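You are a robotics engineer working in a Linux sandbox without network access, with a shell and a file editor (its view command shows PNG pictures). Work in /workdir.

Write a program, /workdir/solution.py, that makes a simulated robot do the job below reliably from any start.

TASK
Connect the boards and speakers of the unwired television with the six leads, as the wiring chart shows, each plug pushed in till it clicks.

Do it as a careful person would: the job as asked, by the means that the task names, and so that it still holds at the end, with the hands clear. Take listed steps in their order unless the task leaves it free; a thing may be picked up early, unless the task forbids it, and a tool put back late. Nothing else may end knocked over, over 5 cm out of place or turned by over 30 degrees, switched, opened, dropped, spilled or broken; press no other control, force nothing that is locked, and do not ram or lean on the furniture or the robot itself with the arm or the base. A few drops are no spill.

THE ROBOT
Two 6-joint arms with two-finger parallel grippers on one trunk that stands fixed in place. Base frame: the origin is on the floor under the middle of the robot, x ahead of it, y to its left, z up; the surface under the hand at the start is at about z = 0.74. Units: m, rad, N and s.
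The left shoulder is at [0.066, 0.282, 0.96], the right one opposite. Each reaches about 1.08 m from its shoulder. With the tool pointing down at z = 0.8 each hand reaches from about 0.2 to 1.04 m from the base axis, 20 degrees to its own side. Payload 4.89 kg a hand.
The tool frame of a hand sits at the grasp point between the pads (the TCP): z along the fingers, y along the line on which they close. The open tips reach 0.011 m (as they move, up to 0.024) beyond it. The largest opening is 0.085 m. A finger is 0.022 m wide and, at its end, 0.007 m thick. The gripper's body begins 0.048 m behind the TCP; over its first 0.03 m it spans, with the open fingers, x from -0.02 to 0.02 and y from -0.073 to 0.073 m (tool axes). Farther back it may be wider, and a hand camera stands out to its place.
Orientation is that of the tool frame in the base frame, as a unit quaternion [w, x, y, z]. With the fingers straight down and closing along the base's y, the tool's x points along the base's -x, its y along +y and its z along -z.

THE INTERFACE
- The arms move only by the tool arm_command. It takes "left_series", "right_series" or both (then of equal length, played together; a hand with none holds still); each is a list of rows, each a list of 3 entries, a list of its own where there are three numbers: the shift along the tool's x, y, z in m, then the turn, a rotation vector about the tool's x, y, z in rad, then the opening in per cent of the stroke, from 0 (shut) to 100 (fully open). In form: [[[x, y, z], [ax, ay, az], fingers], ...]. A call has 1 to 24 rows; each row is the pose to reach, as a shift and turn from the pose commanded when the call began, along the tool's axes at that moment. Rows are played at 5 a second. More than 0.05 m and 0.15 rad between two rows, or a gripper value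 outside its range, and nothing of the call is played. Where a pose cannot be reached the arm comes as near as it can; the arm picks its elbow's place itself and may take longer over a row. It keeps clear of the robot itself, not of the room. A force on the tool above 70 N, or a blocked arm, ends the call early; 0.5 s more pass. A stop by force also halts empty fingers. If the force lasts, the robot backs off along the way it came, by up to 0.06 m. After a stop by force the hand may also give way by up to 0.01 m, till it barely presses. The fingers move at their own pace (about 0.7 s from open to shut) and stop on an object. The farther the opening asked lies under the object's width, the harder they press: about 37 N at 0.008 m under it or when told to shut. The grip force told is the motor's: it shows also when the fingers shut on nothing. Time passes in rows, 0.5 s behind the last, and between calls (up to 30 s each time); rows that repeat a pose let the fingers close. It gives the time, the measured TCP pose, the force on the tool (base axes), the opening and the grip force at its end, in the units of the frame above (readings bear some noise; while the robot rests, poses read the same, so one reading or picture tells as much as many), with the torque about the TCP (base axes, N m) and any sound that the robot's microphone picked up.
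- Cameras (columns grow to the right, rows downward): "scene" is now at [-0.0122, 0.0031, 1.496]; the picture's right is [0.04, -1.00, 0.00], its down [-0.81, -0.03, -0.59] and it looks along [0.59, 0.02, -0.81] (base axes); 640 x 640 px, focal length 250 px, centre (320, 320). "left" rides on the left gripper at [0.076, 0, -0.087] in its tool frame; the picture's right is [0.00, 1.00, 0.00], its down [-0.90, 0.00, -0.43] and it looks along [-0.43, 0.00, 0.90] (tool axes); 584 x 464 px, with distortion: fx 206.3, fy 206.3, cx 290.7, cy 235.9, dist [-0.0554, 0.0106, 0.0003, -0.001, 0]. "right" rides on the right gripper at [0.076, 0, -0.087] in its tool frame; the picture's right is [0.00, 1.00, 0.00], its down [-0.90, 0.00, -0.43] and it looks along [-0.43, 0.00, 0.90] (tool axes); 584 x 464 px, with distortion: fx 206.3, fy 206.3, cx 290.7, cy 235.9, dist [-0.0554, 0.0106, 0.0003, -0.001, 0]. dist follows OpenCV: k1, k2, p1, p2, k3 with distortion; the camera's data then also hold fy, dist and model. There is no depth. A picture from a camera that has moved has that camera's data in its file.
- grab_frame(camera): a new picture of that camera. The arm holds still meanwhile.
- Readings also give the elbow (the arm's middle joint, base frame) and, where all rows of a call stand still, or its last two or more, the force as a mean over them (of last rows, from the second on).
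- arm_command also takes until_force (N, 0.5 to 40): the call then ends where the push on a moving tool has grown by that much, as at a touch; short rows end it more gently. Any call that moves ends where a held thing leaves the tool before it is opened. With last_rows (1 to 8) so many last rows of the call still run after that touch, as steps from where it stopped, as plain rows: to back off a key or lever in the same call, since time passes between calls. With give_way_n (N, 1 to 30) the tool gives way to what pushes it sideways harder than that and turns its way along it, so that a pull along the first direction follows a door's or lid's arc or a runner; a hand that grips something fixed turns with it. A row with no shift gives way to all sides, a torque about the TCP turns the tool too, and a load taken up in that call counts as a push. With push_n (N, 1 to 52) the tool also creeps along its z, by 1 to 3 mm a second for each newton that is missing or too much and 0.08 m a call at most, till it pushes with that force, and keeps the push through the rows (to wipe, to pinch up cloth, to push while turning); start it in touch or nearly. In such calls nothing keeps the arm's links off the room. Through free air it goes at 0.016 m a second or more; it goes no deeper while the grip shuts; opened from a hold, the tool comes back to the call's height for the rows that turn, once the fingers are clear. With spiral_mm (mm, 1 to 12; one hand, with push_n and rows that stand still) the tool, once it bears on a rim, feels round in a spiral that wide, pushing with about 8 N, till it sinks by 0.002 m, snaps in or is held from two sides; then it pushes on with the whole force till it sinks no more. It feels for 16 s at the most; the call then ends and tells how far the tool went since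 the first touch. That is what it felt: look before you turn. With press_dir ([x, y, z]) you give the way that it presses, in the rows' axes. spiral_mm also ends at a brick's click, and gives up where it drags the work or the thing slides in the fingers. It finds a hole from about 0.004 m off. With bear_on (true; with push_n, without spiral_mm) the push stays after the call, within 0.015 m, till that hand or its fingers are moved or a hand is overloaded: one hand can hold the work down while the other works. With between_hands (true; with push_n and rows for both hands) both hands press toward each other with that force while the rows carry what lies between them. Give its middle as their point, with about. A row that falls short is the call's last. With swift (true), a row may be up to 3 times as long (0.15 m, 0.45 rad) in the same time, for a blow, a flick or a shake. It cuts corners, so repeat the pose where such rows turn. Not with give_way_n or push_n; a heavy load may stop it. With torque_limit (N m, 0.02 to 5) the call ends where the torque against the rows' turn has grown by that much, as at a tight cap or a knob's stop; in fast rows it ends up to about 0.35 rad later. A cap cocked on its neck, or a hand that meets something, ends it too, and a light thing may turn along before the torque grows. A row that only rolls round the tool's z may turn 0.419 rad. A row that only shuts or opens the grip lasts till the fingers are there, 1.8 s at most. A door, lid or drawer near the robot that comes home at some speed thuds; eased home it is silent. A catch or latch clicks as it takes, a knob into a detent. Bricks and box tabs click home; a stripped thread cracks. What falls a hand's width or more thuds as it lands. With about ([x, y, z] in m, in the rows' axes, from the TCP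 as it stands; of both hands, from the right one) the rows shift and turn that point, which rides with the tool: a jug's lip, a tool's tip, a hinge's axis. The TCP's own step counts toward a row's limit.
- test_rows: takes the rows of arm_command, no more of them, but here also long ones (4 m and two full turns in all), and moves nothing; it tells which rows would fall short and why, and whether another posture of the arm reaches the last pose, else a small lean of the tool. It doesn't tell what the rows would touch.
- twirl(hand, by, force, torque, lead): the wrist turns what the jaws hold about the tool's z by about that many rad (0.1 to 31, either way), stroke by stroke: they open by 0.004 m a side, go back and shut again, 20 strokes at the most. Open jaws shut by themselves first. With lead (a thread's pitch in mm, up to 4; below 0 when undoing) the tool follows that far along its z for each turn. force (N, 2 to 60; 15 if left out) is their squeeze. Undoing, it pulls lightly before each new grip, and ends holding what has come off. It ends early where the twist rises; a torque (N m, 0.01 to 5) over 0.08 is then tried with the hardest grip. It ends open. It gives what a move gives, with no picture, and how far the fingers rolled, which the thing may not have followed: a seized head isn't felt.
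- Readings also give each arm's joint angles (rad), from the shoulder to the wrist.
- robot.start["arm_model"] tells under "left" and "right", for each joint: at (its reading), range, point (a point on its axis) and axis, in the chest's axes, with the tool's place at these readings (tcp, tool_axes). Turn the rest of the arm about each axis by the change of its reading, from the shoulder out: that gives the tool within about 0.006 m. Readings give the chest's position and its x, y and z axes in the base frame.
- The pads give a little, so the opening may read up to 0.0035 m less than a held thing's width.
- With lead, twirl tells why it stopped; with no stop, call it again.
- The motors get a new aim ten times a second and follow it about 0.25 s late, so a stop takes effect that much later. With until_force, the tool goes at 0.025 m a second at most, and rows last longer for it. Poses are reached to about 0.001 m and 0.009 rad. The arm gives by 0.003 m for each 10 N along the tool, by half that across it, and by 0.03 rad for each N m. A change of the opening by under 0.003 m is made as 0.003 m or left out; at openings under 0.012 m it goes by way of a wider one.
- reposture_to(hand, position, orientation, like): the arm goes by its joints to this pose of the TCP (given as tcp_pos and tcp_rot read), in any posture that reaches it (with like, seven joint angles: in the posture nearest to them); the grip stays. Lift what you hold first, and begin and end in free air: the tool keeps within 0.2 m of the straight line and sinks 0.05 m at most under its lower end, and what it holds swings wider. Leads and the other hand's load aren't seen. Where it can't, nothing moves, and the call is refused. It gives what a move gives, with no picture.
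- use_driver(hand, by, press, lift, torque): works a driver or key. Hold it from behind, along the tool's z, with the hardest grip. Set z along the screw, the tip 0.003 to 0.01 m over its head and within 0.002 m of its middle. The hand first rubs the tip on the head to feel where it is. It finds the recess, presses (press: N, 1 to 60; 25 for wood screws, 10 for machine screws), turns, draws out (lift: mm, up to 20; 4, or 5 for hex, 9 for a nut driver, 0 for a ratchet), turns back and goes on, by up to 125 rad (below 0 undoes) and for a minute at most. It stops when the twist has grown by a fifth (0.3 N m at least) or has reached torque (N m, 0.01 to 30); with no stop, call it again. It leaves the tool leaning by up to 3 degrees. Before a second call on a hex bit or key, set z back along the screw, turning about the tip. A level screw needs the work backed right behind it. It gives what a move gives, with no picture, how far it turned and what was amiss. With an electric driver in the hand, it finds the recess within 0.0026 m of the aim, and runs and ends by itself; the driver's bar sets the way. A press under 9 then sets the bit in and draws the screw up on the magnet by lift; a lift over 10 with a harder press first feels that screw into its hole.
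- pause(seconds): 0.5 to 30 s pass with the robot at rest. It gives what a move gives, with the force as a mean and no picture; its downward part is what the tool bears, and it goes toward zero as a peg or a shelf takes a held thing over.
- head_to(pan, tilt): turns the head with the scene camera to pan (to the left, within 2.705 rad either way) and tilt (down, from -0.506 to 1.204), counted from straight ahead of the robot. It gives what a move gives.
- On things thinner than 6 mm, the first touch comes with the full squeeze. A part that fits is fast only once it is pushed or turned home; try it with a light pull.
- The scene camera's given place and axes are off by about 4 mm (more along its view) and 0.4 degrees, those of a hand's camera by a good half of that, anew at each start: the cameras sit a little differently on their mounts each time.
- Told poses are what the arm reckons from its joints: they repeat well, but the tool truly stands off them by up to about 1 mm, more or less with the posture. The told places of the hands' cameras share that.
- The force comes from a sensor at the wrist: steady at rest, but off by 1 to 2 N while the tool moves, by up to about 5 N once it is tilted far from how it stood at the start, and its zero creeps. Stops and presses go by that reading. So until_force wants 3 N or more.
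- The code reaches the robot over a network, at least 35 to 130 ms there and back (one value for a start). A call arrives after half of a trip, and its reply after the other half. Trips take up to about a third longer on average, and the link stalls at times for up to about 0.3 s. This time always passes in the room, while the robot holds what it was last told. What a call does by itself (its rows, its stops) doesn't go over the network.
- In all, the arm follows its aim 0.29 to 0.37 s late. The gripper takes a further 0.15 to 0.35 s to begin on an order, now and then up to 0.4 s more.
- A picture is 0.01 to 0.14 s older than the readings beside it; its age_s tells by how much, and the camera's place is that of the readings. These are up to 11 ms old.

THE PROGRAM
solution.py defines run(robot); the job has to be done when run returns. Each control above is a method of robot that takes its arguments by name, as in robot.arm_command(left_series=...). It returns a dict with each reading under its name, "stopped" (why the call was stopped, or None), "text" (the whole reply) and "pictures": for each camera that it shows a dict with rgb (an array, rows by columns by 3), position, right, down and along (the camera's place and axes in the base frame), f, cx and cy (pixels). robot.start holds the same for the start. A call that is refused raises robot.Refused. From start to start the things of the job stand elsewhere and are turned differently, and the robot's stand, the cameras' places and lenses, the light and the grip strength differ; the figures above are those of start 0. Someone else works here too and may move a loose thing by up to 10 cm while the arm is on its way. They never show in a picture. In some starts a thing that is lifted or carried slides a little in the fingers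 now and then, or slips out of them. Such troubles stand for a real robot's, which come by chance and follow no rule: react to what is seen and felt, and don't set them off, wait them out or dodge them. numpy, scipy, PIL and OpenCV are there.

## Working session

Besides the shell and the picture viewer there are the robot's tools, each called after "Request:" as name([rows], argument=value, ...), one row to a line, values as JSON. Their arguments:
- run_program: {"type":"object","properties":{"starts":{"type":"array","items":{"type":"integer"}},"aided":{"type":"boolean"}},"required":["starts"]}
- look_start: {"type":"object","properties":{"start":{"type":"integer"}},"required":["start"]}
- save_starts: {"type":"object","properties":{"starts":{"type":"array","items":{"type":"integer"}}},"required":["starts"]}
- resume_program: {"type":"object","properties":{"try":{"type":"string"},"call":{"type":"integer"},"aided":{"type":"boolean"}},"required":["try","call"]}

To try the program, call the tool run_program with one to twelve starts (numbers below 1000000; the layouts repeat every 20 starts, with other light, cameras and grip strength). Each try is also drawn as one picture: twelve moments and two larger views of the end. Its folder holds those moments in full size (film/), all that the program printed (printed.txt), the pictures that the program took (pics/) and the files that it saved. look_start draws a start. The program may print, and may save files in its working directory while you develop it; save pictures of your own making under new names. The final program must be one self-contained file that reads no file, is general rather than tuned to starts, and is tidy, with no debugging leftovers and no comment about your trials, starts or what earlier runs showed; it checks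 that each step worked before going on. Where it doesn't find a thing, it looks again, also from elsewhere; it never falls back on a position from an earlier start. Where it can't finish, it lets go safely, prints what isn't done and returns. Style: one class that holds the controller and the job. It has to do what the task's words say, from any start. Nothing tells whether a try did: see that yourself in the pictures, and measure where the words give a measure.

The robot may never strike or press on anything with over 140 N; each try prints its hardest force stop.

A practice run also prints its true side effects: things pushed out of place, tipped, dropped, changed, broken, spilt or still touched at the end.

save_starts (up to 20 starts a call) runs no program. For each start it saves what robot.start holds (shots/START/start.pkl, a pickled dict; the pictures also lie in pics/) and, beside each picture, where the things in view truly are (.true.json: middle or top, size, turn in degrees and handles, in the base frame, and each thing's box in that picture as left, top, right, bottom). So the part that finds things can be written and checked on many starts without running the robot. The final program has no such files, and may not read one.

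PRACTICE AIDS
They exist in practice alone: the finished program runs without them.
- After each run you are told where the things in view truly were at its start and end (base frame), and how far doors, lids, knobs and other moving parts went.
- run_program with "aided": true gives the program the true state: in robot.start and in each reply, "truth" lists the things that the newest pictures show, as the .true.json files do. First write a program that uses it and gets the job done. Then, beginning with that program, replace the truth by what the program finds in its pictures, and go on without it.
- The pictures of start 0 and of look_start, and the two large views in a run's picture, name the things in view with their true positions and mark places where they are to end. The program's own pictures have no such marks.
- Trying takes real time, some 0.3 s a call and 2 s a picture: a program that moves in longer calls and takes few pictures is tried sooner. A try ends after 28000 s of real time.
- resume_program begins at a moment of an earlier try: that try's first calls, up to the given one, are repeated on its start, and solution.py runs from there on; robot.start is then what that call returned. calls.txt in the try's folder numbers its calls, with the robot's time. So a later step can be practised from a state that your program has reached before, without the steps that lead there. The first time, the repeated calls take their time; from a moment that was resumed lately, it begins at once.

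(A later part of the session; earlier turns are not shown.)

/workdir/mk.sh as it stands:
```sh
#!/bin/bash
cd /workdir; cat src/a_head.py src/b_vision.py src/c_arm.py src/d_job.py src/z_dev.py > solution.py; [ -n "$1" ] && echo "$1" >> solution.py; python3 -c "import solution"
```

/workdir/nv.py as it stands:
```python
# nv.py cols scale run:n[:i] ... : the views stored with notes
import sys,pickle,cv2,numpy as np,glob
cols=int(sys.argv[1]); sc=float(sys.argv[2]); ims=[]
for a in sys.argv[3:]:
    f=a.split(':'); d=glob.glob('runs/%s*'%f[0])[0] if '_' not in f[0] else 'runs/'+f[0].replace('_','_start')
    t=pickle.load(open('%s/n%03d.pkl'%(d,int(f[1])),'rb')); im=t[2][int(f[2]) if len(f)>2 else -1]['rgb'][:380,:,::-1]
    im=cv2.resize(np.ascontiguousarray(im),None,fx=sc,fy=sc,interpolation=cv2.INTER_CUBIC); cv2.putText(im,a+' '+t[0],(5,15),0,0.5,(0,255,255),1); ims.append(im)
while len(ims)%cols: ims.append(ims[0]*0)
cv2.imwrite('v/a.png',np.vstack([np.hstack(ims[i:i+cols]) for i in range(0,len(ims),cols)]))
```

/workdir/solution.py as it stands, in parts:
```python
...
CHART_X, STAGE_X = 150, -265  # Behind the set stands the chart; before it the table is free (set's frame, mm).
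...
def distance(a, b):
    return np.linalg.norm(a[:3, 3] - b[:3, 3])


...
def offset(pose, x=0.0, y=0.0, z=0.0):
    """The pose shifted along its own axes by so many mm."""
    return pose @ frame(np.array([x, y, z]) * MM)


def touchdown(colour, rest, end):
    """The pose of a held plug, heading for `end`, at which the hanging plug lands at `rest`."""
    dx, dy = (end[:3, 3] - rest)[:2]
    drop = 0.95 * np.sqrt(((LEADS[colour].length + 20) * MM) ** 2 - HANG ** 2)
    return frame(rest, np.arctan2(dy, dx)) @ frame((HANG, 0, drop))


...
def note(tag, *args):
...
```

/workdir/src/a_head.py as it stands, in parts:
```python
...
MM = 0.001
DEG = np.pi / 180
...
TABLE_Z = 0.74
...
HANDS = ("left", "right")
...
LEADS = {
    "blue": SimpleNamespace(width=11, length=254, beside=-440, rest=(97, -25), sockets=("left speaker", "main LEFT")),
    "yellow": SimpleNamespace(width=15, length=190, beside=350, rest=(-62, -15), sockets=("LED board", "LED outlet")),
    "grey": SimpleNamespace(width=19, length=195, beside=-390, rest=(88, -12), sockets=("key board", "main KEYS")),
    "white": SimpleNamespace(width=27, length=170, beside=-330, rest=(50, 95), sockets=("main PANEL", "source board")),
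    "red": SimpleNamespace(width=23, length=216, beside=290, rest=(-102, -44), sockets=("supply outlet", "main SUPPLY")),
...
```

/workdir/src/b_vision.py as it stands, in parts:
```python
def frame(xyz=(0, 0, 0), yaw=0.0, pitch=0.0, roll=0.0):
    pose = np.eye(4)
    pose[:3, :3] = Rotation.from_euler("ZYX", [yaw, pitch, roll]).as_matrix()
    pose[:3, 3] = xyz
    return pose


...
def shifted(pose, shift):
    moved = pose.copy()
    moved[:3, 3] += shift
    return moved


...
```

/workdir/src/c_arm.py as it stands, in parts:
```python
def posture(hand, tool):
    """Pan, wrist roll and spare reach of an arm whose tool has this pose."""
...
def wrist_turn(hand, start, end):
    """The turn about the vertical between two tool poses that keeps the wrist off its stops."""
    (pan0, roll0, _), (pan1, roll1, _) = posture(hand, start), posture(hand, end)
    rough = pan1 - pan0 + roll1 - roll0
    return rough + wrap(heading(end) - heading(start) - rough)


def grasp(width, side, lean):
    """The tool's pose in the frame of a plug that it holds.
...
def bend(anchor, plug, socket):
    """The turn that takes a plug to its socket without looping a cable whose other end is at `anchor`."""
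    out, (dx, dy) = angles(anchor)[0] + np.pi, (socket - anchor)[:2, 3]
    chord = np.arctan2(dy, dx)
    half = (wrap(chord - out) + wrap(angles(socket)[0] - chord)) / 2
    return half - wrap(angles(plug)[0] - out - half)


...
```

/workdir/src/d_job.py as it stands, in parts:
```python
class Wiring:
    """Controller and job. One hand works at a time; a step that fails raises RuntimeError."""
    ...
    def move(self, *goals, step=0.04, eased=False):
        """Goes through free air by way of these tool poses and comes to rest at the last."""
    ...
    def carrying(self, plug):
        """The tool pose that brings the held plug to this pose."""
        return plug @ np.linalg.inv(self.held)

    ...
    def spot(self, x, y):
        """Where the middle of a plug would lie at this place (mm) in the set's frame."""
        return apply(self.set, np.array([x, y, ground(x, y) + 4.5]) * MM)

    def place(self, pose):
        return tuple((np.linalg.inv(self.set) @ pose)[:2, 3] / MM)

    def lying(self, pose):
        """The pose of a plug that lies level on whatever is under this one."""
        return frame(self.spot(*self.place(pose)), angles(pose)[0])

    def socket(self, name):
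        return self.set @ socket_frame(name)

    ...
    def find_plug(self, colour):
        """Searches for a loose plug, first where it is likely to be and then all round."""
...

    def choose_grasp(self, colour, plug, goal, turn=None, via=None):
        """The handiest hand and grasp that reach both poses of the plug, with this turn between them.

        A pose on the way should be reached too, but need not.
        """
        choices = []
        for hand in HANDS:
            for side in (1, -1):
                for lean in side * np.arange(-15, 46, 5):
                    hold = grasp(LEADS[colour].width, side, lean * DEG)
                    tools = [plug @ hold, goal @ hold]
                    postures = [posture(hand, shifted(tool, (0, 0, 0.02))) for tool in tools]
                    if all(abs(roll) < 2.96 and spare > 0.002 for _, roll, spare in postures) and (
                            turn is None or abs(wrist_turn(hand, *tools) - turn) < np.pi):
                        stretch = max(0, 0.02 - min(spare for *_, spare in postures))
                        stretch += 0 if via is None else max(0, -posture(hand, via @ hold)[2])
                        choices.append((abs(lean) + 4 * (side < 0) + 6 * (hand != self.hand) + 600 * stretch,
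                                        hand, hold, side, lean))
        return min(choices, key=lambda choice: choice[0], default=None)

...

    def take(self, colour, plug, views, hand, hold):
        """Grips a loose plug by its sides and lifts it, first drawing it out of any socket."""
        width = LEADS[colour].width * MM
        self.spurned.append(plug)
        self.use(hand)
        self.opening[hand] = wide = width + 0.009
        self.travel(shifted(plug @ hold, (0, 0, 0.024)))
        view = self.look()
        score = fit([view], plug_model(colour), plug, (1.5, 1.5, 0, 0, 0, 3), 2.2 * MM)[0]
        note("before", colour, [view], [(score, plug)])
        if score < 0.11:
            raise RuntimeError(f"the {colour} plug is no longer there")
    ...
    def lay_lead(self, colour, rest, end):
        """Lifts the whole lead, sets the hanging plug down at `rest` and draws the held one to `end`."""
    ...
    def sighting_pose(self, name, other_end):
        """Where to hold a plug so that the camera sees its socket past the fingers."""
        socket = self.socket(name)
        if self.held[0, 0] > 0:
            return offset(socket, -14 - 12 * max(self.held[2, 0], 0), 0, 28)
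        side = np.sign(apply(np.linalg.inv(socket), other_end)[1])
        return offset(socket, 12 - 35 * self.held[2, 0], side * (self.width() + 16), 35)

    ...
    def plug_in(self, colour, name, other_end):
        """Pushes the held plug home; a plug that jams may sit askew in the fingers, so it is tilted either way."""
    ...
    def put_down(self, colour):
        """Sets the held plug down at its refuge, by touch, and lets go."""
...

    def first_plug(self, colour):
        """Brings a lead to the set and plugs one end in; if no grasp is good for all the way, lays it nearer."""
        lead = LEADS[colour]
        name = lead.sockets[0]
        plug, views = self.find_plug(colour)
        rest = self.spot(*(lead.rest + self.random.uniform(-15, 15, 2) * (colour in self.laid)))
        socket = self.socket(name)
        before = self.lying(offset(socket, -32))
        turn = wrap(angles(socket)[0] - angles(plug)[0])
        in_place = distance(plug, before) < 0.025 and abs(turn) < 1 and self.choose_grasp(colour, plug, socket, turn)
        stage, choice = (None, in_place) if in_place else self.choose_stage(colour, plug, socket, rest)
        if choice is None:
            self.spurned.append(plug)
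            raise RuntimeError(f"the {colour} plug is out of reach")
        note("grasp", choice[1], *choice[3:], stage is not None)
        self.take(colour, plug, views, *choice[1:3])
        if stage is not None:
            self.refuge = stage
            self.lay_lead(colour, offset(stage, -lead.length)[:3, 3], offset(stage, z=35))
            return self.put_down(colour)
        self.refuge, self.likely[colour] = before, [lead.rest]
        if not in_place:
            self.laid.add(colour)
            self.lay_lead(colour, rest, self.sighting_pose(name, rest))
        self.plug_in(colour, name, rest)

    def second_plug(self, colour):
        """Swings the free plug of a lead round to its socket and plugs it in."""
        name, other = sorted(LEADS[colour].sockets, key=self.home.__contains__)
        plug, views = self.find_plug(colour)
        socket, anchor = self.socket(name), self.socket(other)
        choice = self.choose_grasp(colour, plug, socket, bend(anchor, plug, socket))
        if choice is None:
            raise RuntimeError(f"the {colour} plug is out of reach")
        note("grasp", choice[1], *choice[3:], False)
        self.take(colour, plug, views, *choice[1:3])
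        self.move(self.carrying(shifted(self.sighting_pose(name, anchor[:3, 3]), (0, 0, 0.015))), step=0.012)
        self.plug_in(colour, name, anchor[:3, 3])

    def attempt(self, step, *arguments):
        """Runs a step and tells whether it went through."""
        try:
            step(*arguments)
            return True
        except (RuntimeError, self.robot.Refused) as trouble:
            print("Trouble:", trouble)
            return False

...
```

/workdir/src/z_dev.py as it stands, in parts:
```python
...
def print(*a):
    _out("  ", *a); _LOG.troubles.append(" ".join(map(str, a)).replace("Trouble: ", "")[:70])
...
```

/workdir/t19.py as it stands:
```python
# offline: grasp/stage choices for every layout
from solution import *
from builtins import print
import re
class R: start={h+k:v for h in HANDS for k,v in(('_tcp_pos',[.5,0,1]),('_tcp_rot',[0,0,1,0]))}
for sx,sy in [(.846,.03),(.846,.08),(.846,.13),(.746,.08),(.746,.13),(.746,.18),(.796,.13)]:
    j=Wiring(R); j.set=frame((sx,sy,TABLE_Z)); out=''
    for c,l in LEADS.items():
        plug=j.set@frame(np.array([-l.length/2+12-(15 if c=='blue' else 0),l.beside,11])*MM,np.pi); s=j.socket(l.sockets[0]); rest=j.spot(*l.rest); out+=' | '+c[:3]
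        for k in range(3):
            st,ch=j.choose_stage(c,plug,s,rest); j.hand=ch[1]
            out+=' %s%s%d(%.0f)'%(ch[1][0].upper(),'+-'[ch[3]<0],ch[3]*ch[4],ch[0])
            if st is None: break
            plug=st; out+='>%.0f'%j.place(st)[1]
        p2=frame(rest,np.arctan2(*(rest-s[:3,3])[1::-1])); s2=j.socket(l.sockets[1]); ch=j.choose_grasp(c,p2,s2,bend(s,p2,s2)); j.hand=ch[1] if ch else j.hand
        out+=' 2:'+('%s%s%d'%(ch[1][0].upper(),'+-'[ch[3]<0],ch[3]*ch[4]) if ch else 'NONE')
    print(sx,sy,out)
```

```bash
cd /workdir; cat > t20.py <<'E'
exec(open('t19.py').read().split('for sx,sy')[0])
j=Wiring(R); j.set=frame((.846,.03,TABLE_Z)); c='white'; l=LEADS[c]
s=j.socket(l.sockets[0]); s2=j.socket(l.sockets[1]); p2=j.set@frame(np.array([47,115,27.5])*MM,110*DEG)
print('bend',bend(s,p2,s2)/DEG)
for hand in HANDS:
  for side in (1,-1):
    for lean in (-15,0,10,20,30,45):
        h=grasp(27,side,side*lean*DEG)
        print(hand,side,lean,' '.join('(%.2f %4.0f)'%(posture(hand,shifted(p@h,(0,0,.02)))[1],1000*posture(hand,shifted(p@h,(0,0,.02)))[2]) for p in (s,p2,s2)),'%.0f'%(wrist_turn(hand,p2@h,s2@h)/DEG))
E
python3 t20.py; ls shots | head -3; ls shots/2 shots/2/pics
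```

```text
bend -109.99999999999997
left 1 -15 (1.98 -107) (-1.10   71) (-2.93 -110) -110
left 1 0 (1.91  -74) (-1.04   29) (-2.91  -42) -110
left 1 10 (1.87  -53) (-0.99   -2) (-2.90    1) -110
left 1 20 (1.83  -34) (-0.93  -33) (-2.90   40) -110
left 1 30 (1.81  -19) (-0.86  -63) (-2.91   70) -110
left 1 45 (1.79   -1) (-0.71 -107) (-2.94  100) -110
left -1 -15 (-1.29  -43) (2.18  -17) (0.24   21) -110
left -1 0 (-1.23  -74) (2.10   29) (0.23  -42) -110
left -1 10 (-1.18  -96) (2.06   58) (0.22  -87) -110
left -1 20 (-1.13 -119) (2.03   84) (0.20 -133) -110
left -1 30 (-1.05 -142) (2.01  107) (0.18 -179) -110
left -1 45 (-0.91 -177) (2.02  133) (0.14 -243) -110
right 1 -15 (1.36  -20) (-1.74 -106) (2.80 -166) 250
right 1 0 (1.29  -47) (-1.67  -89) (2.77 -102) 250
right 1 10 (1.24  -67) (-1.63  -79) (2.76  -61) 250
right 1 20 (1.18  -87) (-1.58  -71) (2.76  -25) 250
right 1 30 (1.12 -107) (-1.54  -65) (2.77    3) 250
right 1 45 (0.98 -137) (-1.46  -59) (2.81   30) 250
right -1 -15 (-1.93  -77) (1.54  -74) (-0.39  -43) -110
right -1 0 (-1.85  -47) (1.47  -89) (-0.37 -102) -110
right -1 10 (-1.80  -29) (1.42 -100) (-0.35 -145) -110
right -1 20 (-1.77  -12) (1.37 -113) (-0.32 -188) -110
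right -1 30 (-1.73    2) (1.31 -126) (-0.29 -231) -110
right -1 45 (-1.69   17) (1.19 -147) (-0.23 -293) -110
0
1
10
shots/2:
pics
start.pkl

shots/2/pics:
000_left.json
000_left.png
000_left.true.json
000_right.json
000_right.png
000_right.true.json
000_scene.json
000_scene.png
000_scene.true.json
```

```bash
cd /workdir; python3 - <<'E'
s=open('src/d_job.py').read()
a=s.index('    def choose_grasp('); b=s.index('    def take(')
s=s[:a]+'''    def choose_grasp(self, colour, plug, goal, anchor=None, via=None):
        """The handiest hand and grasp that reach both poses of the plug, and nearly reach the one on the way.

        If the lead's other end is fixed at `anchor`, the wrist must turn the way that the cable bends.
        """
        choices = []
        for hand in HANDS:
            for side in (1, -1):
                for lean in side * np.arange(-15, 46, 5):
                    hold = grasp(LEADS[colour].width, side, lean * DEG)
                    tools = [plug @ hold, goal @ hold]
                    postures = [posture(hand, shifted(tool, (0, 0, 0.02))) for tool in tools]
                    if all(abs(roll) < 2.96 and spare > 0.002 for _, roll, spare in postures) and (
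                            anchor is None or abs(wrist_turn(hand, *tools) - bend(anchor, plug, goal)) < np.pi):
                        stretch = max(0, 0.02 - min(spare for *_, spare in postures))
                        stretch += 0 if via is None else max(0, -posture(hand, via @ hold)[2])
                        cost = 20 + abs(lean) + 4 * (side < 0) + 6 * (hand != self.hand) + 600 * stretch
                        choices.append(SimpleNamespace(cost=cost, hand=hand, hold=hold, side=side, lean=lean))
        return min(choices, key=lambda choice: choice.cost, default=None)

    def choose_route(self, colour, plug, socket, stages, anchor=None, via=None):
        """The first grasp on the handiest way to the socket, and the stage at which to grip anew, if any."""
        routes = [(None, self.choose_grasp(colour, plug, socket, anchor, via))]
        routes += [(stage, self.choose_grasp(colour, plug, stage, anchor), self.choose_grasp(colour, stage, socket, anchor, via))
                   for stage in stages]
        routes = [route for route in routes if all(route[1:])]
        if not routes:
            self.spurned.append(plug)
            raise RuntimeError(f"the {colour} plug is out of reach")
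        stage, choice, *_ = min(routes, key=lambda route: sum(leg.cost for leg in route[1:]))
        note("grasp", choice.hand, choice.side, choice.lean, stage is not None)
        return choice, stage

'''+s[b:]
s=s.replace('''    def take(self, colour, plug, views, hand, hold):
        """Grips a loose plug by its sides and lifts it, first drawing it out of any socket."""
        width = LEADS[colour].width * MM
''','''    def take(self, colour, plug, views, choice):
        """Grips a loose plug by its sides and lifts it, first drawing it out of any socket."""
        width, hand, hold = LEADS[colour].width * MM, choice.hand, choice.hold
''')
a=s.index('    def first_plug('); b=s.index('    def attempt(')
s=s[:a]+'''    def first_plug(self, colour):
        """Lays a lead into the set and plugs one end in, or first lays it before the set to grip it anew."""
        lead = LEADS[colour]
        name = lead.sockets[0]
        plug, views = self.find_plug(colour)
        rest = self.spot(*(lead.rest + self.random.uniform(-15, 15, 2) * (colour in self.laid)))
        socket = self.socket(name)
        before = self.lying(offset(socket, -32))
        in_place = distance(plug, before) < 0.025 and plug[:3, 0] @ socket[:3, 0] > 0.5
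        if in_place:
            choice, stage = self.choose_route(colour, plug, socket, [], anchor=offset(socket, -150) @ frame(yaw=np.pi))
        else:
            stages = [self.set @ frame(np.array([STAGE_X, y + way * lead.length / 2, 4.5]) * MM, way * np.pi / 2)
                      for way in (-1, 1) for y in (-100, 0, 100)]
            choice, stage = self.choose_route(colour, plug, socket, stages, via=touchdown(colour, rest, before))
        self.take(colour, plug, views, choice)
        if stage is not None:
            self.refuge = stage
            self.lay_lead(colour, offset(stage, -lead.length)[:3, 3], offset(stage, z=35))
            return self.put_down(colour)
        self.refuge, self.likely[colour] = before, [lead.rest]
        if not in_place:
            self.laid.add(colour)
            self.lay_lead(colour, rest, self.sighting_pose(name, rest))
        self.plug_in(colour, name, rest)

    def second_plug(self, colour):
        """Swings the free plug of a lead round to its socket and plugs it in, or first moves it to grip it anew."""
        name, other = sorted(LEADS[colour].sockets, key=self.home.__contains__)
        plug, views = self.find_plug(colour)
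        socket, anchor = self.socket(name), self.socket(other)
        stages = [self.lying(offset(socket, back, aside)) for back in (-35, -55, -75) for aside in (-20, 0, 20)]
        choice, stage = self.choose_route(colour, plug, socket, stages, anchor)
        self.take(colour, plug, views, choice)
        if stage is not None:
            self.refuge = stage
            return self.put_down(colour)
        self.move(self.carrying(shifted(self.sighting_pose(name, anchor[:3, 3]), (0, 0, 0.015))), step=0.012)
        self.plug_in(colour, name, anchor[:3, 3])

'''+s[b:]
open('src/d_job.py','w').write(s)
E
./mk.sh; cat > t19.py <<'E'
from solution import *
import solution; solution.note=lambda *a:None
from builtins import print
class R: start={h+k:v for h in HANDS for k,v in(('_tcp_pos',[.5,0,1]),('_tcp_rot',[0,0,1,0]))}
for sx,sy in [(.846,.03),(.846,.08),(.846,.13),(.746,.03),(.746,.08),(.746,.13),(.746,.18)]:
    j=Wiring(R); j.set=frame((sx,sy,TABLE_Z)); out=''
    for c,l in LEADS.items():
        plug=j.set@frame(np.array([-l.length/2+12-(15 if c=='blue' else 0),l.beside,11])*MM,np.pi); s=j.socket(l.sockets[0]); rest=j.spot(*l.rest); out+=' | '+c[:3]
        s2=j.socket(l.sockets[1]); u=(rest-s[:3,3])*[1,1,0]; u/=np.linalg.norm(u); p2=frame(rest+.012*u,np.arctan2(u[1],u[0]))
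        st1=[j.set @ frame(np.array([STAGE_X, y + way * l.length / 2, 4.5]) * MM, way * np.pi / 2) for way in (-1, 1) for y in (-100, 0, 100)]
        st2=[j.lying(offset(s2, back, aside)) for back in (-35, -55, -75) for aside in (-20, 0, 20)]
        for plug,args in ((plug,(s,st1,None,touchdown(c,rest,offset(s,-32)))),(p2,(s2,st2,s))):
          for k in range(3):
            try: ch,st=j.choose_route(c,plug,*args)
            except RuntimeError: out+=' NONE'; break
            j.hand=ch.hand; out+=' %s%s%d'%(ch.hand[0].upper(),'+-'[ch.side<0],ch.side*ch.lean)
            if st is None: break
            plug=st; out+='>%.0f,%.0f'%j.place(st)
    print(sx,sy,out)
E
time python3 t19.py
```

```text
0.846 0.03  | blu R+0>-265,-227 L+-10 L+20 | yel L+0 L-0 | gre R+-10 L--15 | whi R+0>-265,-185 R-35 L+0>42,20 L+15 | red L+0 R+-10 | gre L+0 L+0
0.846 0.08  | blu R+0>-265,-227 L+-10 L+15 | yel L+0 L-0 | gre R+0>-265,-198 L+0 L--10 | whi R+0>-265,-185 L+35 L+10 | red L+0 L+15 | gre L+0 L+0
0.846 0.13  | blu R+0>-265,-227 L+-5 L+10 | yel L+0 L-0 | gre R+0>-265,-198 L+0 L--5 | whi R+0>-265,-185 L+25 L--5 | red L+0 L+5 | gre L+0 L+0
0.746 0.03  | blu R+0 R+0 | yel L+0 L-0 | gre R+0 R+0 | whi R+0 L+0 | red L+0 L+0 | gre L+0 L+0
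0.746 0.08  | blu R+0>-265,-227 L+0 L+0 | yel L+0 L-0 | gre R+0 R+5 | whi L+-5 L+0 | red L+0 L+0 | gre L+0 L+0
0.746 0.13  | blu L+-10 L+0 | yel L+0 L-0 | gre L+-5 L-0 | whi L+0 L-0 | red L+0 L+0 | gre L+0 L+0
0.746 0.18  | blu L+0 L+0 | yel L+0 L-0 | gre L+0 L-0 | whi L+0 L-0 | red L+0 L+0 | gre L+0 L+0
real	0m50.302s
user	0m50.387s
sys	0m0.120s
```

Request:
run_program(starts=[41,42,59,24,28,29,32,33], aided=true)

```text
start 41: the program ran to its end; ended at 1532 s after 652 calls; force stops 0; side effects: leads board is still touched; picture: runs/013_start41/film.png
truly, at the start (base frame, m): white lead middle [0.862, -0.246, 0.751]; white lead plug middle [0.768, -0.246, 0.752], turned 0.0 degrees; white lead plug middle [0.957, -0.248, 0.752], turned 178.0 degrees; red lead middle [0.84, 0.37, 0.751]; red lead plug middle [0.723, 0.37, 0.752], turned 0.0 degrees; red lead plug middle [0.957, 0.37, 0.752], turned -180.0 degrees; yellow lead middle [0.84, 0.43, 0.751]; yellow lead plug middle [0.736, 0.43, 0.752], turned 5.0 degrees; yellow lead plug middle [0.944, 0.43, 0.752], turned 175.0 degrees; grey lead middle [0.862, -0.306, 0.751]; grey lead plug middle [0.755, -0.305, 0.752], turned -3.0 degrees; grey lead plug middle [0.968, -0.308, 0.752], turned -179.0 degrees; blue lead middle [0.861, -0.361, 0.75]; blue lead plug middle [0.725, -0.36, 0.752], turned -7.0 degrees; blue lead plug middle [0.998, -0.363, 0.752], turned 179.0 degrees; green lead middle [0.84, 0.49, 0.751]
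truly, at the end (base frame, m): white lead middle [0.971, 0.069, 0.773]; white lead plug middle [0.967, 0.117, 0.778], turned -166.0 degrees; red lead middle [0.93, 0.098, 0.771]; red lead plug middle [0.918, 0.198, 0.778], turned 162.0 degrees; red lead plug middle [0.901, 0.007, 0.777], turned -87.0 degrees; yellow lead middle [0.825, 0.185, 0.772]; grey lead middle [0.831, 0.085, 0.773]; grey lead plug middle [0.745, 0.1, 0.778], turned 180.0 degrees; grey lead plug middle [0.86, 0.007, 0.778], turned -29.0 degrees; blue lead middle [0.829, 0.134, 0.77]; blue lead plug middle [0.823, 0.007, 0.778], turned -89.0 degrees; green lead middle [0.84, 0.49, 0.751]; green lead plug middle [0.756, 0.49, 0.752], turned 2.0 degrees; green lead plug middle [0.924, 0.49, 0.752], turned 178.0 degrees; yellow cloth middle [0.82, 0.684, 0.76], its own corners [[0.727, 0.753, 0.741], [0.762, 0.652, 0.741], [0.883, 0.589, 0.741], [0.813, 0.77, 0.758]], 22% lying open; wiring board middle [0.84, 0.17, 0.744], turned -90.0 degrees
the white plug is out of reach | something is in the fingers' way at the white plug | the source board socket is not where it was | POP | the red plug did not click into the main SUPPLY socket | the red plug missed the roof of the main SUPPLY socket | CAP | real 3001 s

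start 42: the program ran to its end; ended at 1859 s after 700 calls; force stops 0; side effects: leads set is still touched; picture: runs/013_start42/film.png
truly, at the start (base frame, m): white lead middle [0.829, -0.282, 0.751]; white lead plug middle [0.735, -0.283, 0.752], turned 1.0 degrees; white lead plug middle [0.923, -0.281, 0.752], turned 180.0 degrees; red lead middle [0.84, 0.32, 0.751]; red lead plug middle [0.723, 0.32, 0.752], turned 0.0 degrees; red lead plug middle [0.957, 0.32, 0.752], turned -180.0 degrees; yellow lead middle [0.84, 0.38, 0.751]; yellow lead plug middle [0.736, 0.38, 0.752], turned 5.0 degrees; yellow lead plug middle [0.944, 0.38, 0.752], turned 175.0 degrees; grey lead middle [0.83, -0.342, 0.751]; grey lead plug middle [0.723, -0.343, 0.752], turned -2.0 degrees; grey lead plug middle [0.936, -0.341, 0.752], turned -178.0 degrees; blue lead middle [0.83, -0.397, 0.75]; blue lead plug middle [0.694, -0.398, 0.752], turned -5.0 degrees; blue lead plug middle [0.967, -0.395, 0.752], turned 180.0 degrees; green lead middle [0.84, 0.44, 0.751]
truly, at the end (base frame, m): white lead middle [0.901, 0.065, 0.767]; white lead plug middle [0.845, 0.139, 0.768], turned -78.0 degrees; red lead middle [0.84, 0.32, 0.751]; red lead plug middle [0.723, 0.32, 0.752], turned -1.0 degrees; red lead plug middle [0.956, 0.32, 0.752], turned -175.0 degrees; yellow lead middle [0.814, 0.136, 0.772]; yellow lead plug middle [0.859, 0.15, 0.778], turned 15.0 degrees; grey lead middle [0.821, 0.035, 0.773]; grey lead plug middle [0.735, 0.049, 0.778], turned 175.0 degrees; grey lead plug middle [0.852, -0.042, 0.778], turned 2.0 degrees; blue lead middle [0.82, 0.084, 0.769]; blue lead plug middle [0.815, -0.042, 0.778], turned -179.0 degrees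; green lead middle [0.84, 0.44, 0.751]; green lead plug middle [0.756, 0.44, 0.752], turned -1.0 degrees; green lead plug middle [0.924, 0.44, 0.752], turned 35.0 degrees; wiring board middle [0.84, 0.12, 0.744], turned -90.0 degrees
truly, parts that move: top spares cabinet drawer slides from 0 (shut) to 315 (open) mm: 0 at the start, 0 to 0 on the way, 0 at the end
the white plug did not click into the main PANEL socket | the white plug is out of reach | no loose white plug was found | the white plug is out of reach | CAP | real 3006 s

start 59: the program ran to its end; ended at 1637 s after 663 calls; force stops 0; side effects: leads right b is still touched; picture: runs/013_start59/film.png
truly, at the start (base frame, m): white lead middle [0.84, -0.205, 0.751]; white lead plug middle [0.746, -0.202, 0.752], turned -1.0 degrees; white lead plug middle [0.934, -0.208, 0.752], turned 177.0 degrees; red lead middle [0.84, 0.42, 0.751]; red lead plug middle [0.723, 0.42, 0.752], turned 0.0 degrees; red lead plug middle [0.957, 0.42, 0.752], turned -180.0 degrees; yellow lead middle [0.84, 0.48, 0.751]; yellow lead plug middle [0.736, 0.48, 0.752], turned 5.0 degrees; yellow lead plug middle [0.944, 0.48, 0.752], turned 175.0 degrees; grey lead middle [0.838, -0.265, 0.751]; grey lead plug middle [0.732, -0.262, 0.752], turned -4.0 degrees; grey lead plug middle [0.945, -0.268, 0.752], turned 180.0 degrees; blue lead middle [0.837, -0.32, 0.75]; blue lead plug middle [0.7, -0.316, 0.752], turned -8.0 degrees; blue lead plug middle [0.973, -0.324, 0.752], turned 178.0 degrees; green lead middle [0.84, 0.54, 0.751]
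truly, at the end (base frame, m): white lead middle [0.941, 0.108, 0.772]; white lead plug middle [0.939, 0.033, 0.778], turned -42.0 degrees; white lead plug middle [0.959, 0.144, 0.778], turned 179.0 degrees; red lead middle [0.914, 0.124, 0.772]; red lead plug middle [0.895, 0.033, 0.778], turned -88.0 degrees; yellow lead middle [0.816, 0.21, 0.772]; grey lead middle [0.822, 0.111, 0.774]; grey lead plug middle [0.737, 0.125, 0.778], turned 83.0 degrees; grey lead plug middle [0.854, 0.034, 0.778], turned 30.0 degrees; blue lead middle [0.821, 0.16, 0.77]; blue lead plug middle [0.817, 0.033, 0.778], turned -50.0 degrees; green lead middle [0.754, 0.078, 0.775]; green lead plug middle [0.783, 0.034, 0.778], turned -80.0 degrees; green lead plug middle [0.727, 0.036, 0.785], turned 100.0 degrees; unwired television middle [0.851, 0.104, 0.773], turned -90.0 degrees; wiring board middle [0.84, 0.22, 0.744], turned -90.0 degrees
the grey plug missed the roof of the main KEYS socket | the grey plug missed the roof of the main KEYS socket | the main KEYS socket is not where it was | POP | the grey plug missed the roof of the main KEYS socket | stopped in row 6 (right hand): the held thing left the tool; the comma | CAP | real 3006 s

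start 24: the program ran to its end; ended at 1121 s after 480 calls; force stops 0; side effects: none; picture: runs/013_start24/film.png
truly, at the start (base frame, m): white lead middle [0.746, -0.194, 0.751]; white lead plug middle [0.652, -0.193, 0.752], turned 0.0 degrees; white lead plug middle [0.84, -0.195, 0.752], turned 179.0 degrees; red lead middle [0.74, 0.42, 0.751]; red lead plug middle [0.623, 0.42, 0.752], turned 0.0 degrees; red lead plug middle [0.856, 0.42, 0.752], turned -180.0 degrees; yellow lead middle [0.74, 0.48, 0.751]; yellow lead plug middle [0.636, 0.48, 0.752], turned 5.0 degrees; yellow lead plug middle [0.844, 0.48, 0.752], turned 175.0 degrees; grey lead middle [0.745, -0.254, 0.751]; grey lead plug middle [0.639, -0.253, 0.752], turned -3.0 degrees; grey lead plug middle [0.852, -0.255, 0.752], turned -179.0 degrees; blue lead middle [0.745, -0.309, 0.75]; blue lead plug middle [0.608, -0.308, 0.752], turned -6.0 degrees; blue lead plug middle [0.882, -0.31, 0.752], turned 179.0 degrees; green lead middle [0.74, 0.54, 0.751]
truly, at the end (base frame, m): white lead middle [0.841, 0.135, 0.772]; white lead plug middle [0.838, 0.061, 0.778], turned -39.0 degrees; white lead plug middle [0.858, 0.172, 0.778], turned -153.0 degrees; red lead middle [0.814, 0.152, 0.771]; red lead plug middle [0.807, 0.253, 0.778], turned 5.0 degrees; red lead plug middle [0.794, 0.061, 0.778], turned 16.0 degrees; yellow lead middle [0.715, 0.238, 0.772]; yellow lead plug middle [0.687, 0.318, 0.778], turned -68.0 degrees; yellow lead plug middle [0.759, 0.253, 0.778], turned 103.0 degrees; grey lead middle [0.722, 0.138, 0.773]; grey lead plug middle [0.636, 0.152, 0.778], turned 89.0 degrees; grey lead plug middle [0.753, 0.061, 0.778], turned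 172.0 degrees; blue lead middle [0.72, 0.187, 0.77]; blue lead plug middle [0.716, 0.061, 0.778], turned 115.0 degrees; green lead middle [0.653, 0.104, 0.773]; green lead plug middle [0.682, 0.061, 0.778], turned 95.0 degrees
something is in the fingers' way at the red plug | no loose red plug was found | something is in the fingers' way at the red plug | POP | All twelve plugs are home. | real 2263 s

start 28: the program ran to its end; ended at 1027 s after 435 calls; force stops 0; side effects: none; picture: runs/013_start28/film.png
truly, at the start (base frame, m): white lead middle [0.717, -0.252, 0.751]; white lead plug middle [0.622, -0.25, 0.752], turned -1.0 degrees; white lead plug middle [0.811, -0.254, 0.752], turned 178.0 degrees; red lead middle [0.69, 0.37, 0.751]; red lead plug middle [0.573, 0.37, 0.752], turned 0.0 degrees; red lead plug middle [0.807, 0.37, 0.752], turned -180.0 degrees; yellow lead middle [0.69, 0.43, 0.751]; yellow lead plug middle [0.586, 0.43, 0.752], turned 5.0 degrees; yellow lead plug middle [0.794, 0.43, 0.752], turned 175.0 degrees; grey lead middle [0.715, -0.312, 0.751]; grey lead plug middle [0.609, -0.309, 0.752], turned -4.0 degrees; grey lead plug middle [0.822, -0.315, 0.752], turned -180.0 degrees; blue lead middle [0.714, -0.367, 0.75]; blue lead plug middle [0.577, -0.364, 0.752], turned -7.0 degrees; green lead middle [0.69, 0.49, 0.751]; green lead plug middle [0.606, 0.49, 0.752], turned 1.0 degrees
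truly, at the end (base frame, m): white lead middle [0.769, 0.085, 0.772]; white lead plug middle [0.788, 0.009, 0.778], turned -125.0 degrees; white lead plug middle [0.808, 0.12, 0.778], turned 61.0 degrees; red lead middle [0.757, 0.103, 0.781]; red lead plug middle [0.757, 0.2, 0.778], turned 88.0 degrees; red lead plug middle [0.744, 0.009, 0.778], turned 80.0 degrees; yellow lead middle [0.665, 0.186, 0.772]; yellow lead plug middle [0.637, 0.266, 0.778], turned -51.0 degrees; yellow lead plug middle [0.709, 0.201, 0.778], turned 113.0 degrees; grey lead middle [0.672, 0.085, 0.773]; grey lead plug middle [0.586, 0.1, 0.778], turned -173.0 degrees; grey lead plug middle [0.703, 0.009, 0.778], turned 6.0 degrees; blue lead middle [0.67, 0.135, 0.769]; blue lead plug middle [0.666, 0.009, 0.778], turned -120.0 degrees; green lead middle [0.603, 0.051, 0.773]; green lead plug middle [0.632, 0.008, 0.778], turned 63.0 degrees
something is in the fingers' way at the red plug | no loose red plug was found | All twelve plugs are home. | real 2051 s

start 29: the program ran to its end; ended at 840 s after 371 calls; force stops 0; side effects: none; picture: runs/013_start29/film.png
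truly, at the start (base frame, m): white lead middle [0.803, -0.142, 0.751]; white lead plug middle [0.709, -0.146, 0.752], turned 3.0 degrees; white lead plug middle [0.897, -0.138, 0.752], turned -179.0 degrees; red lead middle [0.79, 0.47, 0.751]; red lead plug middle [0.673, 0.47, 0.752], turned 0.0 degrees; red lead plug middle [0.907, 0.47, 0.752], turned -180.0 degrees; yellow lead middle [0.79, 0.53, 0.751]; yellow lead plug middle [0.686, 0.53, 0.752], turned 5.0 degrees; yellow lead plug middle [0.894, 0.53, 0.752], turned 175.0 degrees; grey lead middle [0.805, -0.202, 0.751]; grey lead plug middle [0.699, -0.206, 0.752], turned 0.0 degrees; grey lead plug middle [0.912, -0.197, 0.752], turned -176.0 degrees; blue lead middle [0.807, -0.257, 0.75]; blue lead plug middle [0.671, -0.262, 0.752], turned -4.0 degrees; blue lead plug middle [0.944, -0.251, 0.752], turned -178.0 degrees; green lead middle [0.79, 0.59, 0.751]
truly, at the end (base frame, m): white lead middle [0.891, 0.183, 0.772]; white lead plug middle [0.888, 0.109, 0.778], turned -21.0 degrees; white lead plug middle [0.908, 0.22, 0.778], turned -161.0 degrees; red lead middle [0.864, 0.199, 0.771]; red lead plug middle [0.858, 0.301, 0.778], turned -61.0 degrees; red lead plug middle [0.844, 0.109, 0.778], turned -79.0 degrees; yellow lead middle [0.765, 0.286, 0.772]; yellow lead plug middle [0.81, 0.301, 0.778], turned -117.0 degrees; grey lead middle [0.772, 0.186, 0.773]; grey lead plug middle [0.686, 0.2, 0.778], turned 91.0 degrees; grey lead plug middle [0.803, 0.109, 0.778], turned 70.0 degrees; blue lead middle [0.77, 0.235, 0.77]; blue lead plug middle [0.766, 0.109, 0.778], turned 122.0 degrees; green lead middle [0.704, 0.152, 0.773]; green lead plug middle [0.732, 0.109, 0.779],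 turned 91.0 degrees; green lead plug middle [0.676, 0.109, 0.778], turned 112.0 degrees
All twelve plugs are home. | real 1769 s

start 32: the program ran to its end; ended at 1568 s after 666 calls; force stops 0; side effects: none; picture: runs/013_start32/film.png
truly, at the start (base frame, m): white lead middle [0.664, -0.195, 0.751]; white lead plug middle [0.571, -0.202, 0.752], turned 5.0 degrees; white lead plug middle [0.758, -0.188, 0.752], turned -177.0 degrees; red lead middle [0.69, 0.42, 0.751]; red lead plug middle [0.573, 0.42, 0.752], turned 0.0 degrees; red lead plug middle [0.806, 0.42, 0.752], turned -180.0 degrees; yellow lead middle [0.69, 0.48, 0.751]; yellow lead plug middle [0.586, 0.48, 0.752], turned 5.0 degrees; yellow lead plug middle [0.794, 0.48, 0.752], turned 175.0 degrees; grey lead middle [0.669, -0.255, 0.751]; grey lead plug middle [0.562, -0.263, 0.752], turned 2.0 degrees; grey lead plug middle [0.775, -0.247, 0.752], turned -174.0 degrees; blue lead middle [0.673, -0.31, 0.75]; blue lead plug middle [0.536, -0.32, 0.752], turned -2.0 degrees; blue lead plug middle [0.809, -0.3, 0.752], turned -177.0 degrees; green lead middle [0.69, 0.54, 0.751]
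truly, at the end (base frame, m): white lead middle [0.789, 0.136, 0.772]; white lead plug middle [0.788, 0.062, 0.778], turned -23.0 degrees; red lead middle [0.706, 0.155, 0.772]; yellow lead middle [0.664, 0.239, 0.772]; grey lead middle [0.672, 0.139, 0.772]; grey lead plug middle [0.703, 0.062, 0.778], turned -92.0 degrees; blue lead middle [0.67, 0.187, 0.769]; wiring board middle [0.69, 0.22, 0.744], turned -90.0 degrees; unwired television middle [0.7, 0.133, 0.773], turned -90.0 degrees
something is in the fingers' way at the red plug | no loose red plug was found | something is in the fingers' way at the red plug | POP | the red plug missed the roof of the supply outlet socket | something is in the fingers' way at the red plug | no loose red plug was found | something is in the fingers' way at the red plug | no loose red plug was found | no loose red plug was found | no loose red plug was found | CAP | real 3001 s

start 33: the program ran to its end; ended at 912 s after 401 calls; force stops 0; side effects: none; picture: runs/013_start33/film.png
truly, at the start (base frame, m): white lead middle [0.707, -0.251, 0.751]; white lead plug middle [0.614, -0.257, 0.752], turned 4.0 degrees; white lead plug middle [0.801, -0.246, 0.752], turned -177.0 degrees; red lead middle [0.69, 0.37, 0.751]; red lead plug middle [0.573, 0.37, 0.752], turned 0.0 degrees; red lead plug middle [0.807, 0.37, 0.752], turned -180.0 degrees; yellow lead middle [0.69, 0.43, 0.751]; yellow lead plug middle [0.586, 0.43, 0.752], turned 5.0 degrees; yellow lead plug middle [0.794, 0.43, 0.752], turned 175.0 degrees; grey lead middle [0.711, -0.311, 0.751]; grey lead plug middle [0.605, -0.318, 0.752], turned 1.0 degrees; grey lead plug middle [0.818, -0.305, 0.752], turned -175.0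 degrees; blue lead middle [0.714, -0.366, 0.75]; blue lead plug middle [0.578, -0.374, 0.752], turned -3.0 degrees; blue lead plug middle [0.851, -0.358, 0.752], turned -177.0 degrees; green lead middle [0.69, 0.49, 0.751]
truly, at the end (base frame, m): white lead middle [0.768, 0.085, 0.772]; white lead plug middle [0.788, 0.009, 0.778], turned -85.0 degrees; white lead plug middle [0.808, 0.12, 0.778], turned 3.0 degrees; red lead middle [0.773, 0.102, 0.779]; red lead plug middle [0.758, 0.201, 0.778], turned -130.0 degrees; red lead plug middle [0.744, 0.009, 0.778], turned -93.0 degrees; yellow lead middle [0.665, 0.186, 0.772]; yellow lead plug middle [0.71, 0.201, 0.778], turned 21.0 degrees; grey lead middle [0.672, 0.085, 0.773]; grey lead plug middle [0.586, 0.099, 0.778], turned -87.0 degrees; grey lead plug middle [0.703, 0.008, 0.778], turned -88.0 degrees; blue lead middle [0.67, 0.135, 0.77]; blue lead plug middle [0.666, 0.008, 0.778], turned 133.0 degrees; green lead middle [0.603, 0.051, 0.773]; green lead plug middle [0.632, 0.008, 0.778], turned 87.0 degrees; green lead plug middle [0.576, 0.008, 0.778], turned 63.0 degrees
stopped in row 8 (right hand): the held thing left the tool; the comma | All twelve plugs are home. | real 1883 s
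```

```bash
cd /workdir; python3 brief.py 013_41 | cut -c1-230 | tail -n +9 | head -40
```

```text
75 c193 L grey [0.33] L--5 {0.22 103,-21,27,-17 T-0,-0,1 p0} tch1.0 w19 held0.20(4.2 T0,0,1 p0)  KEYS0.37(-0.8,0.1) roof6.6 0:9!
87 c219 L white [0.55] R+0STAGE {0.47 -81,-326,11,179 T0,1,1 p0} tch1.2 w27
95 c248 R white [0.54] L+35 {0.41 -265,-185,3,-90 T-1,-1,2 p0} tch0.8 w27 held0.16(0.6 T-1,-0,-0 p-1) PANEL0.42(2.2,1.1) roof6.9 -3:15
108 c281 L white [0.25] {0.13 -9,92,21,-161,13,0 } {0.10 18,123,36,178,-18,0 }
111 c287 L white [0.32] {0.12 22,-70,59,179 } {0.17 113,-71,33,2 T-17,2,5 p-1}
114 c295 L white [0.18] {0.11 67,120,27,29 T-16,1,1 p0} {0.10 18,124,36,179,-21,0 }
117 c301 L white [0.20] {0.11 -103,150,27,72,5,0 }
119 c305 L white [0.26] {0.18 115,-68,24,0,-14,0 T-15,-1,19 p-1} {0.22 79,-51,38,93,-2,30 T-15,-9,6 p-1}
  Trouble: the white plug is out of reach
122 c315 L white [0.23] {0.12 13,-49,33,-4,-14,0 } {0.17 103,-51,38,92,-8,0 T-14,12,3 p-1}
125 c323 L white [0.34] {0.18 48,116,28,112 T0,0,-0 p0} {0.16 9,22,24,21,-6,0 }
128 c333 L white [0.32] L+10 {0.18 115,-71,32,5,-16,-14 T-16,1,13 p-1} tch14.7
  Trouble: something is in the fingers' way at the white plug
134 c345 L white [0.42] {0.18 112,-60,33,2,7,-9 T-16,-9,-0 p-10}
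136 c351 L white [0.40] {0.14 9,20,24,20,-6,0 } {0.07 19,-76,20,-24,10,0 }
139 c359 L white [0.36] L+0STAGE {0.33 48,116,28,109 T-1,-0,0 p0} tch0.6 w27
146 c378 L white [0.21] L+10 {0.22 81,81,28,-144,7,10 T-1,-0,1 p0} tch1.0 w27 held0.16(0.3 T-2,-0,0 p7) board0.50(-0.7,1.5) roof8.5 0:15 4:14 held0.20(-1.1 T-2,-1,1 p13) board0.01(0.0,1.5)
  Trouble: the source board socket is not where it was
  ! c409  ['heard: pop']
162 c419 set <853.9 79.2 740.0|-0.6 -0.0 0.0> med 0.21
seat 164 27/18 34/22 17/15 26/19 23/14 17/14 17/13 29/21 16/23 11/22
174 c441 L white [0.29] L+45 {0.29 109,-12,31,-59 T-1,-0,-2 p0} w27 held0.15(0.6 T-1,-0,-2 p0) PANEL0.42(0.0,-0.2) roof9.3 -1:12!
186 c471 L white [0.41] L--15 {0.31 53,60,31,-64,2,-16 T-0,0,1 p0} tch3.0 w27 held0.04(-1.1 T1,0,-2 p-1) board0.36(-2.2,0.3) roof9.5 0:14!
198 c495 L red [0.38] L+0 {0.36 -136,289,12,-179 T-0,-0,0 p0} tch0.7 w23 held0.28(0.6 T-1,0,-1 p0) utlet0.45(1.5,-2.2) roof7.8 -2:14 -1:11
212 c528 L red [0.42] L+15 {0.32 -80,-54,27,-147,9,-2 T-0,0,2 p6} w23 held0.30(0.1 T-0,-0,1 p-3) UPPLY0.41(1.3,-0.0) roof6.3 -4:18 -4:18 held0.25(-0.3 T0,0,1 p-10) UPPLY0.42(0.3,0.7) roof5.2 -2:16 -2:17 held0.24(0.2 T-0,-0,1 p3) U
  Trouble: the red plug did not click into the main SUPPLY socket
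236 c582 set <854.8 77.1 740.0|-0.6 -0.0 0.0> med 0.19
238 c584 L red [0.06][0.21] L+20 {0.24 -66,-40,27,-133,17,4 T-1,-1,2 p13} w23 held0.27(-0.1 T-0,-1,2 p-4) UPPLY0.40(0.0,-0.3)
  Trouble: the red plug missed the roof of the main SUPPLY socket
248 c611 L red [0.10][0.07][0.08][0.31][0.20] L+20 {0.25 -65,-39,27,-132,18,4 T-1,-0,1 p14} w23 held0.29(-0.1 T-1,-1,2 p-4) UPPLY0.40(-0.2,0.1) roof5.3 -2:13
263 c644 L green [0.34] L+0 {0.36 -107,411,11,-179 T0,-0,1 p0} tch1.1
  CAP
```

```bash
cd /workdir; python3 brief.py 013_59 | cut -c1-230 | tail -n +7 | head -40
```

```text
51 c133 L yellow [0.41] L-0 {0.33 -61,-26,27,-93,4,2 T1,1,1 p0} tch1.2 w15 held0.10(-0.2 T1,1,-1 p-4) utlet0.27(-1.9,-0.5) roof7.3 -1:13!
63 c159 R grey [0.46] R+0STAGE {0.44 -120,-391,11,179 T-1,0,1 p0} tch0.9 w19
71 c185 R grey [0.46] L+0 {0.41 -265,-197,3,-89,7,0 T-1,0,1 p4} tch0.9 w19 held0.18(1.1 T-1,0,-0 p-3) board0.41(1.2,-0.7) roof6.8 0:11!
84 c219 L grey [0.30] L-0 {0.25 105,-12,26,-14 T-1,0,2 p0} tch1.9 w19 held-0.03(-1.3 T10,0,0 p0)  KEYS0.32(-1.5,-0.1) roof9.1 -2:17 -1:18 held0.09(4.7 T1,0,5 p-32)  KEYS0.23(6.1,0.6)
  Trouble: the grey plug missed the roof of the main KEYS socket
100 c256 L grey [0.21] L--10 {0.25 106,-7,26,-10 T-1,-0,3 p-2} tch1.7 w19 held-0.02(4.2 T-3,3,1 p-19)  KEYS0.28(0.1,0.0)
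  Trouble: the grey plug missed the roof of the main KEYS socket
110 c279 L grey [0.25] L--5 {0.28 105,-4,25,-10 T-2,1,3 p0} tch2.9 w19 held0.11(-4.4 T3,1,-1 p-10)  KEYS0.32(-0.0,0.1) roof7.8 -3:17 -2:17 held0.01(-6.0 T5,0,-0 p-18)  KEYS0.28(1.9,-0.1) roof9.1 -1:14 2:12 held0.15(-3.4 T2,0,-1 p-
  Trouble: the main KEYS socket is not where it was
132 c324 set <844.8 109.9 740.0|0.1 -0.0 0.0> med 0.20
134 c326 L grey [0.19] {0.13 -114,21,39,-179 T-1,0,-1 p1}
136 c334 R grey [0.26] {0.06 -87,-325,17,-95,5,0 }
138 c338 R grey [0.22] L+0 {0.28 -113,22,36,-179 T-0,1,2 p1} w19
  ! c352  ['heard: pop']
 w19 held0.21(-0.3 T-0,-0,2 p1) board0.39(-0.2,-1.1) roof5.5 -1:14!
seat 150 31/26 30/22 18/17 23/21 22/17 22/11
156 c385 L grey [0.25] L+0 {0.26 92,-29,27,-30 T-1,-0,1 p0} tch1.0 w19 held-0.10(0.7 T8,0,0 p0)  KEYS0.40(0.7,1.3) roof8.7 -2:18 -1:20 held0.05(4.6 T1,0,6 p-33)  KEYS0.38(6.7,0.7)
  Trouble: the grey plug missed the roof of the main KEYS socket
172 c419 L grey [0.26] {0.17 94,-25,29,-28,-13,0 T-1,-0,1 p-3}
174 c425 L grey [0.25] {0.18 94,-25,28,-27,-15,0 T-1,-0,2 p-3}
176 c431 L grey [0.26] L+5 {0.27 94,-24,28,-28,-6,0 T-1,-1,1 p-3} tch2.3 w19 held0.22(0.9 T-2,-0,-1 p2)  KEYS0.39(0.0,-0.0) roof8.8 -1:9
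188 c454 L white [0.51] R+0STAGE {0.41 -105,-306,9,179 T0,-0,3 p0} tch2.9 w27
  ! c469 stopped in row 6 (right hand): the held thing left the tool; the commanded pose is now the []
  Trouble: stopped in row 6 (right hand): the held thing left the tool; the commanded pose is now the measured one
195 c473 R white [0.39] R+0STAGE {0.48 -108,-307,11,179 T-1,0,1 p0} tch0.4 w27
203 c499 R white [0.54] L+30 {0.47 -265,-185,3,-90 T-0,-0,2 p0} tch1.1 w27 held0.16(0.2 T-1,0,0 p-1) PANEL0.39(0.4,0.2) roof6.9 -0:10!
216 c532 L white [0.41] L--10 {0.27 49,114,28,112 T1,-0,-0 p0} w27 held0.10(-0.5 T1,0,-1 p2) board0.30(-3.2,-0.2) roof7.8 1:16!
227 c558 L red [0.41] L+0 {0.36 -125,316,12,180 T-1,-1,0 p0} tch0.4 w23 held0.21(0.5 T-1,0,0 p0) utlet0.29(2.4,-2.4) roof7.5 -0:10!
240 c589 L red [0.37] L+10 {0.29 -78,-55,26,-148,8,0 T-1,0,2 p7} w23 held0.28(0.4 T-0,-0,2 p-2) UPPLY0.39(1.9,0.6) roof5.5 -0:12!
251 c612 L green [0.37] L+0 {0.32 -94,436,9,180,4,0 T0,-1,3 p0} tch3.1 w11 held0.19(2.0 ) RIGHT0.36(-0.2,-0.1) roof6.5 0:12!
264 c643 L green [0.31] L+0 {0.24 -75,100,26,101,13,0 } tch1.1 w11 held0.19(0.9 ) eaker0.35(-0.0,0.2) roof6.7
  CAP
```

```bash
cd /workdir; sed -n '/^84 /,/^100 /p' runs/013_start59/log.txt | cut -c1-200; python3 nv.py 2 1.1 013_59:87 013_59:92 013_59:93 013_59:164; grep -n "" runs/013_start59/calls.txt | sed -n 222,236p | cut -c1-200
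```

```text
84 c219 t550 L candidates grey p32 ((0.30 <104.9 -13.0 27.5|-12.5 -0.0 0.0>) (0.29 <104.9 -13.0 27.5|-15.2 -0.0 0.0>) (0.19 <95.2 -10.9 27.5|171.5 -0.0 0.0>) (0.17 <95.0 -10.6 27.5|167.1 -0.0 0.0>))
85 c223 t560 L plug grey p34 ((0.24 <105.3 -12.6 27.1|-14.0 -6.5 0.0>)) TRUE(-1,0,2 p0)
86 c223 t560 L grasp left -1 0 False
87 c226 t570 L before grey p35 ((0.21 <105.3 -12.6 27.1|-14.0 -6.5 0.0>))
88 c226 t570 L plug grey p35 ((0.25 <105.0 -12.5 26.4|-14.4 -0.0 0.0>)) TRUE(-1,0,2 p0)
89 c229 t583 L touch 1.90
90 c231 t586 L width 18.80
91 c235 t596 L width 18.80
92 c236 t596 L held grey p36 (-0.03) <-1.3 0.1 0.0|0.0 -0.0 0.0> TRUE(10,0,0 p0)
93 c236 t596 L socket main KEYS p36 (0.32) <-1.5 -0.1 0.0|-0.0 -0.0 0.0>
94 c238 t603 L roof <-2.9 0.0 9.1|0.1 0.0 -0.3>
95 c240 t607 L push 4.50 [-2.39 0.96 0.35] [17.30 2.47 -4.30] False
96 c242 t609 L push 8 [-1.42 0.30 -0.57] [17.71 4.47 -3.70] False
97 c246 t616 L width 18.80
98 c247 t616 L held grey p37 (0.09) <4.7 -0.2 0.0|0.0 0.0 0.0> TRUE(1,0,5 p-32)
99 c247 t616 L socket main KEYS p37 (0.23) <6.1 0.6 0.0|-0.0 -0.0 0.0>
   Trouble: the grey plug missed the roof of the main KEYS socket
100 c256 t647 L candidates grey p38 ((0.21 <105.8 -7.1 27.5|-12.1 -0.0 0.0>) (0.17 <184.5 0.8 27.5|92.0 -0.0 0.0>) (0.15 <182.9 41.4 27.5|104.3 -0.0 0.0>) (0.15 <182.6 -10.1 27.5|125.1 -0.0 0.0>))
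222:222 560.2 s arm_command
223:223 560.3 s grab_frame
224:224 569.3 s arm_command
225:225 570.5 s arm_command
226:226 570.6 s grab_frame
227:227 575.2 s arm_command
228:228 578.5 s arm_command
229:229 582.9 s arm_command
230:230 584.8 s arm_command
231:231 586.2 s arm_command
232:232 588.1 s arm_command
233:233 590.3 s arm_command
234:234 594.5 s arm_command
235:235 596.3 s arm_command
236:236 596.4 s grab_frame
```

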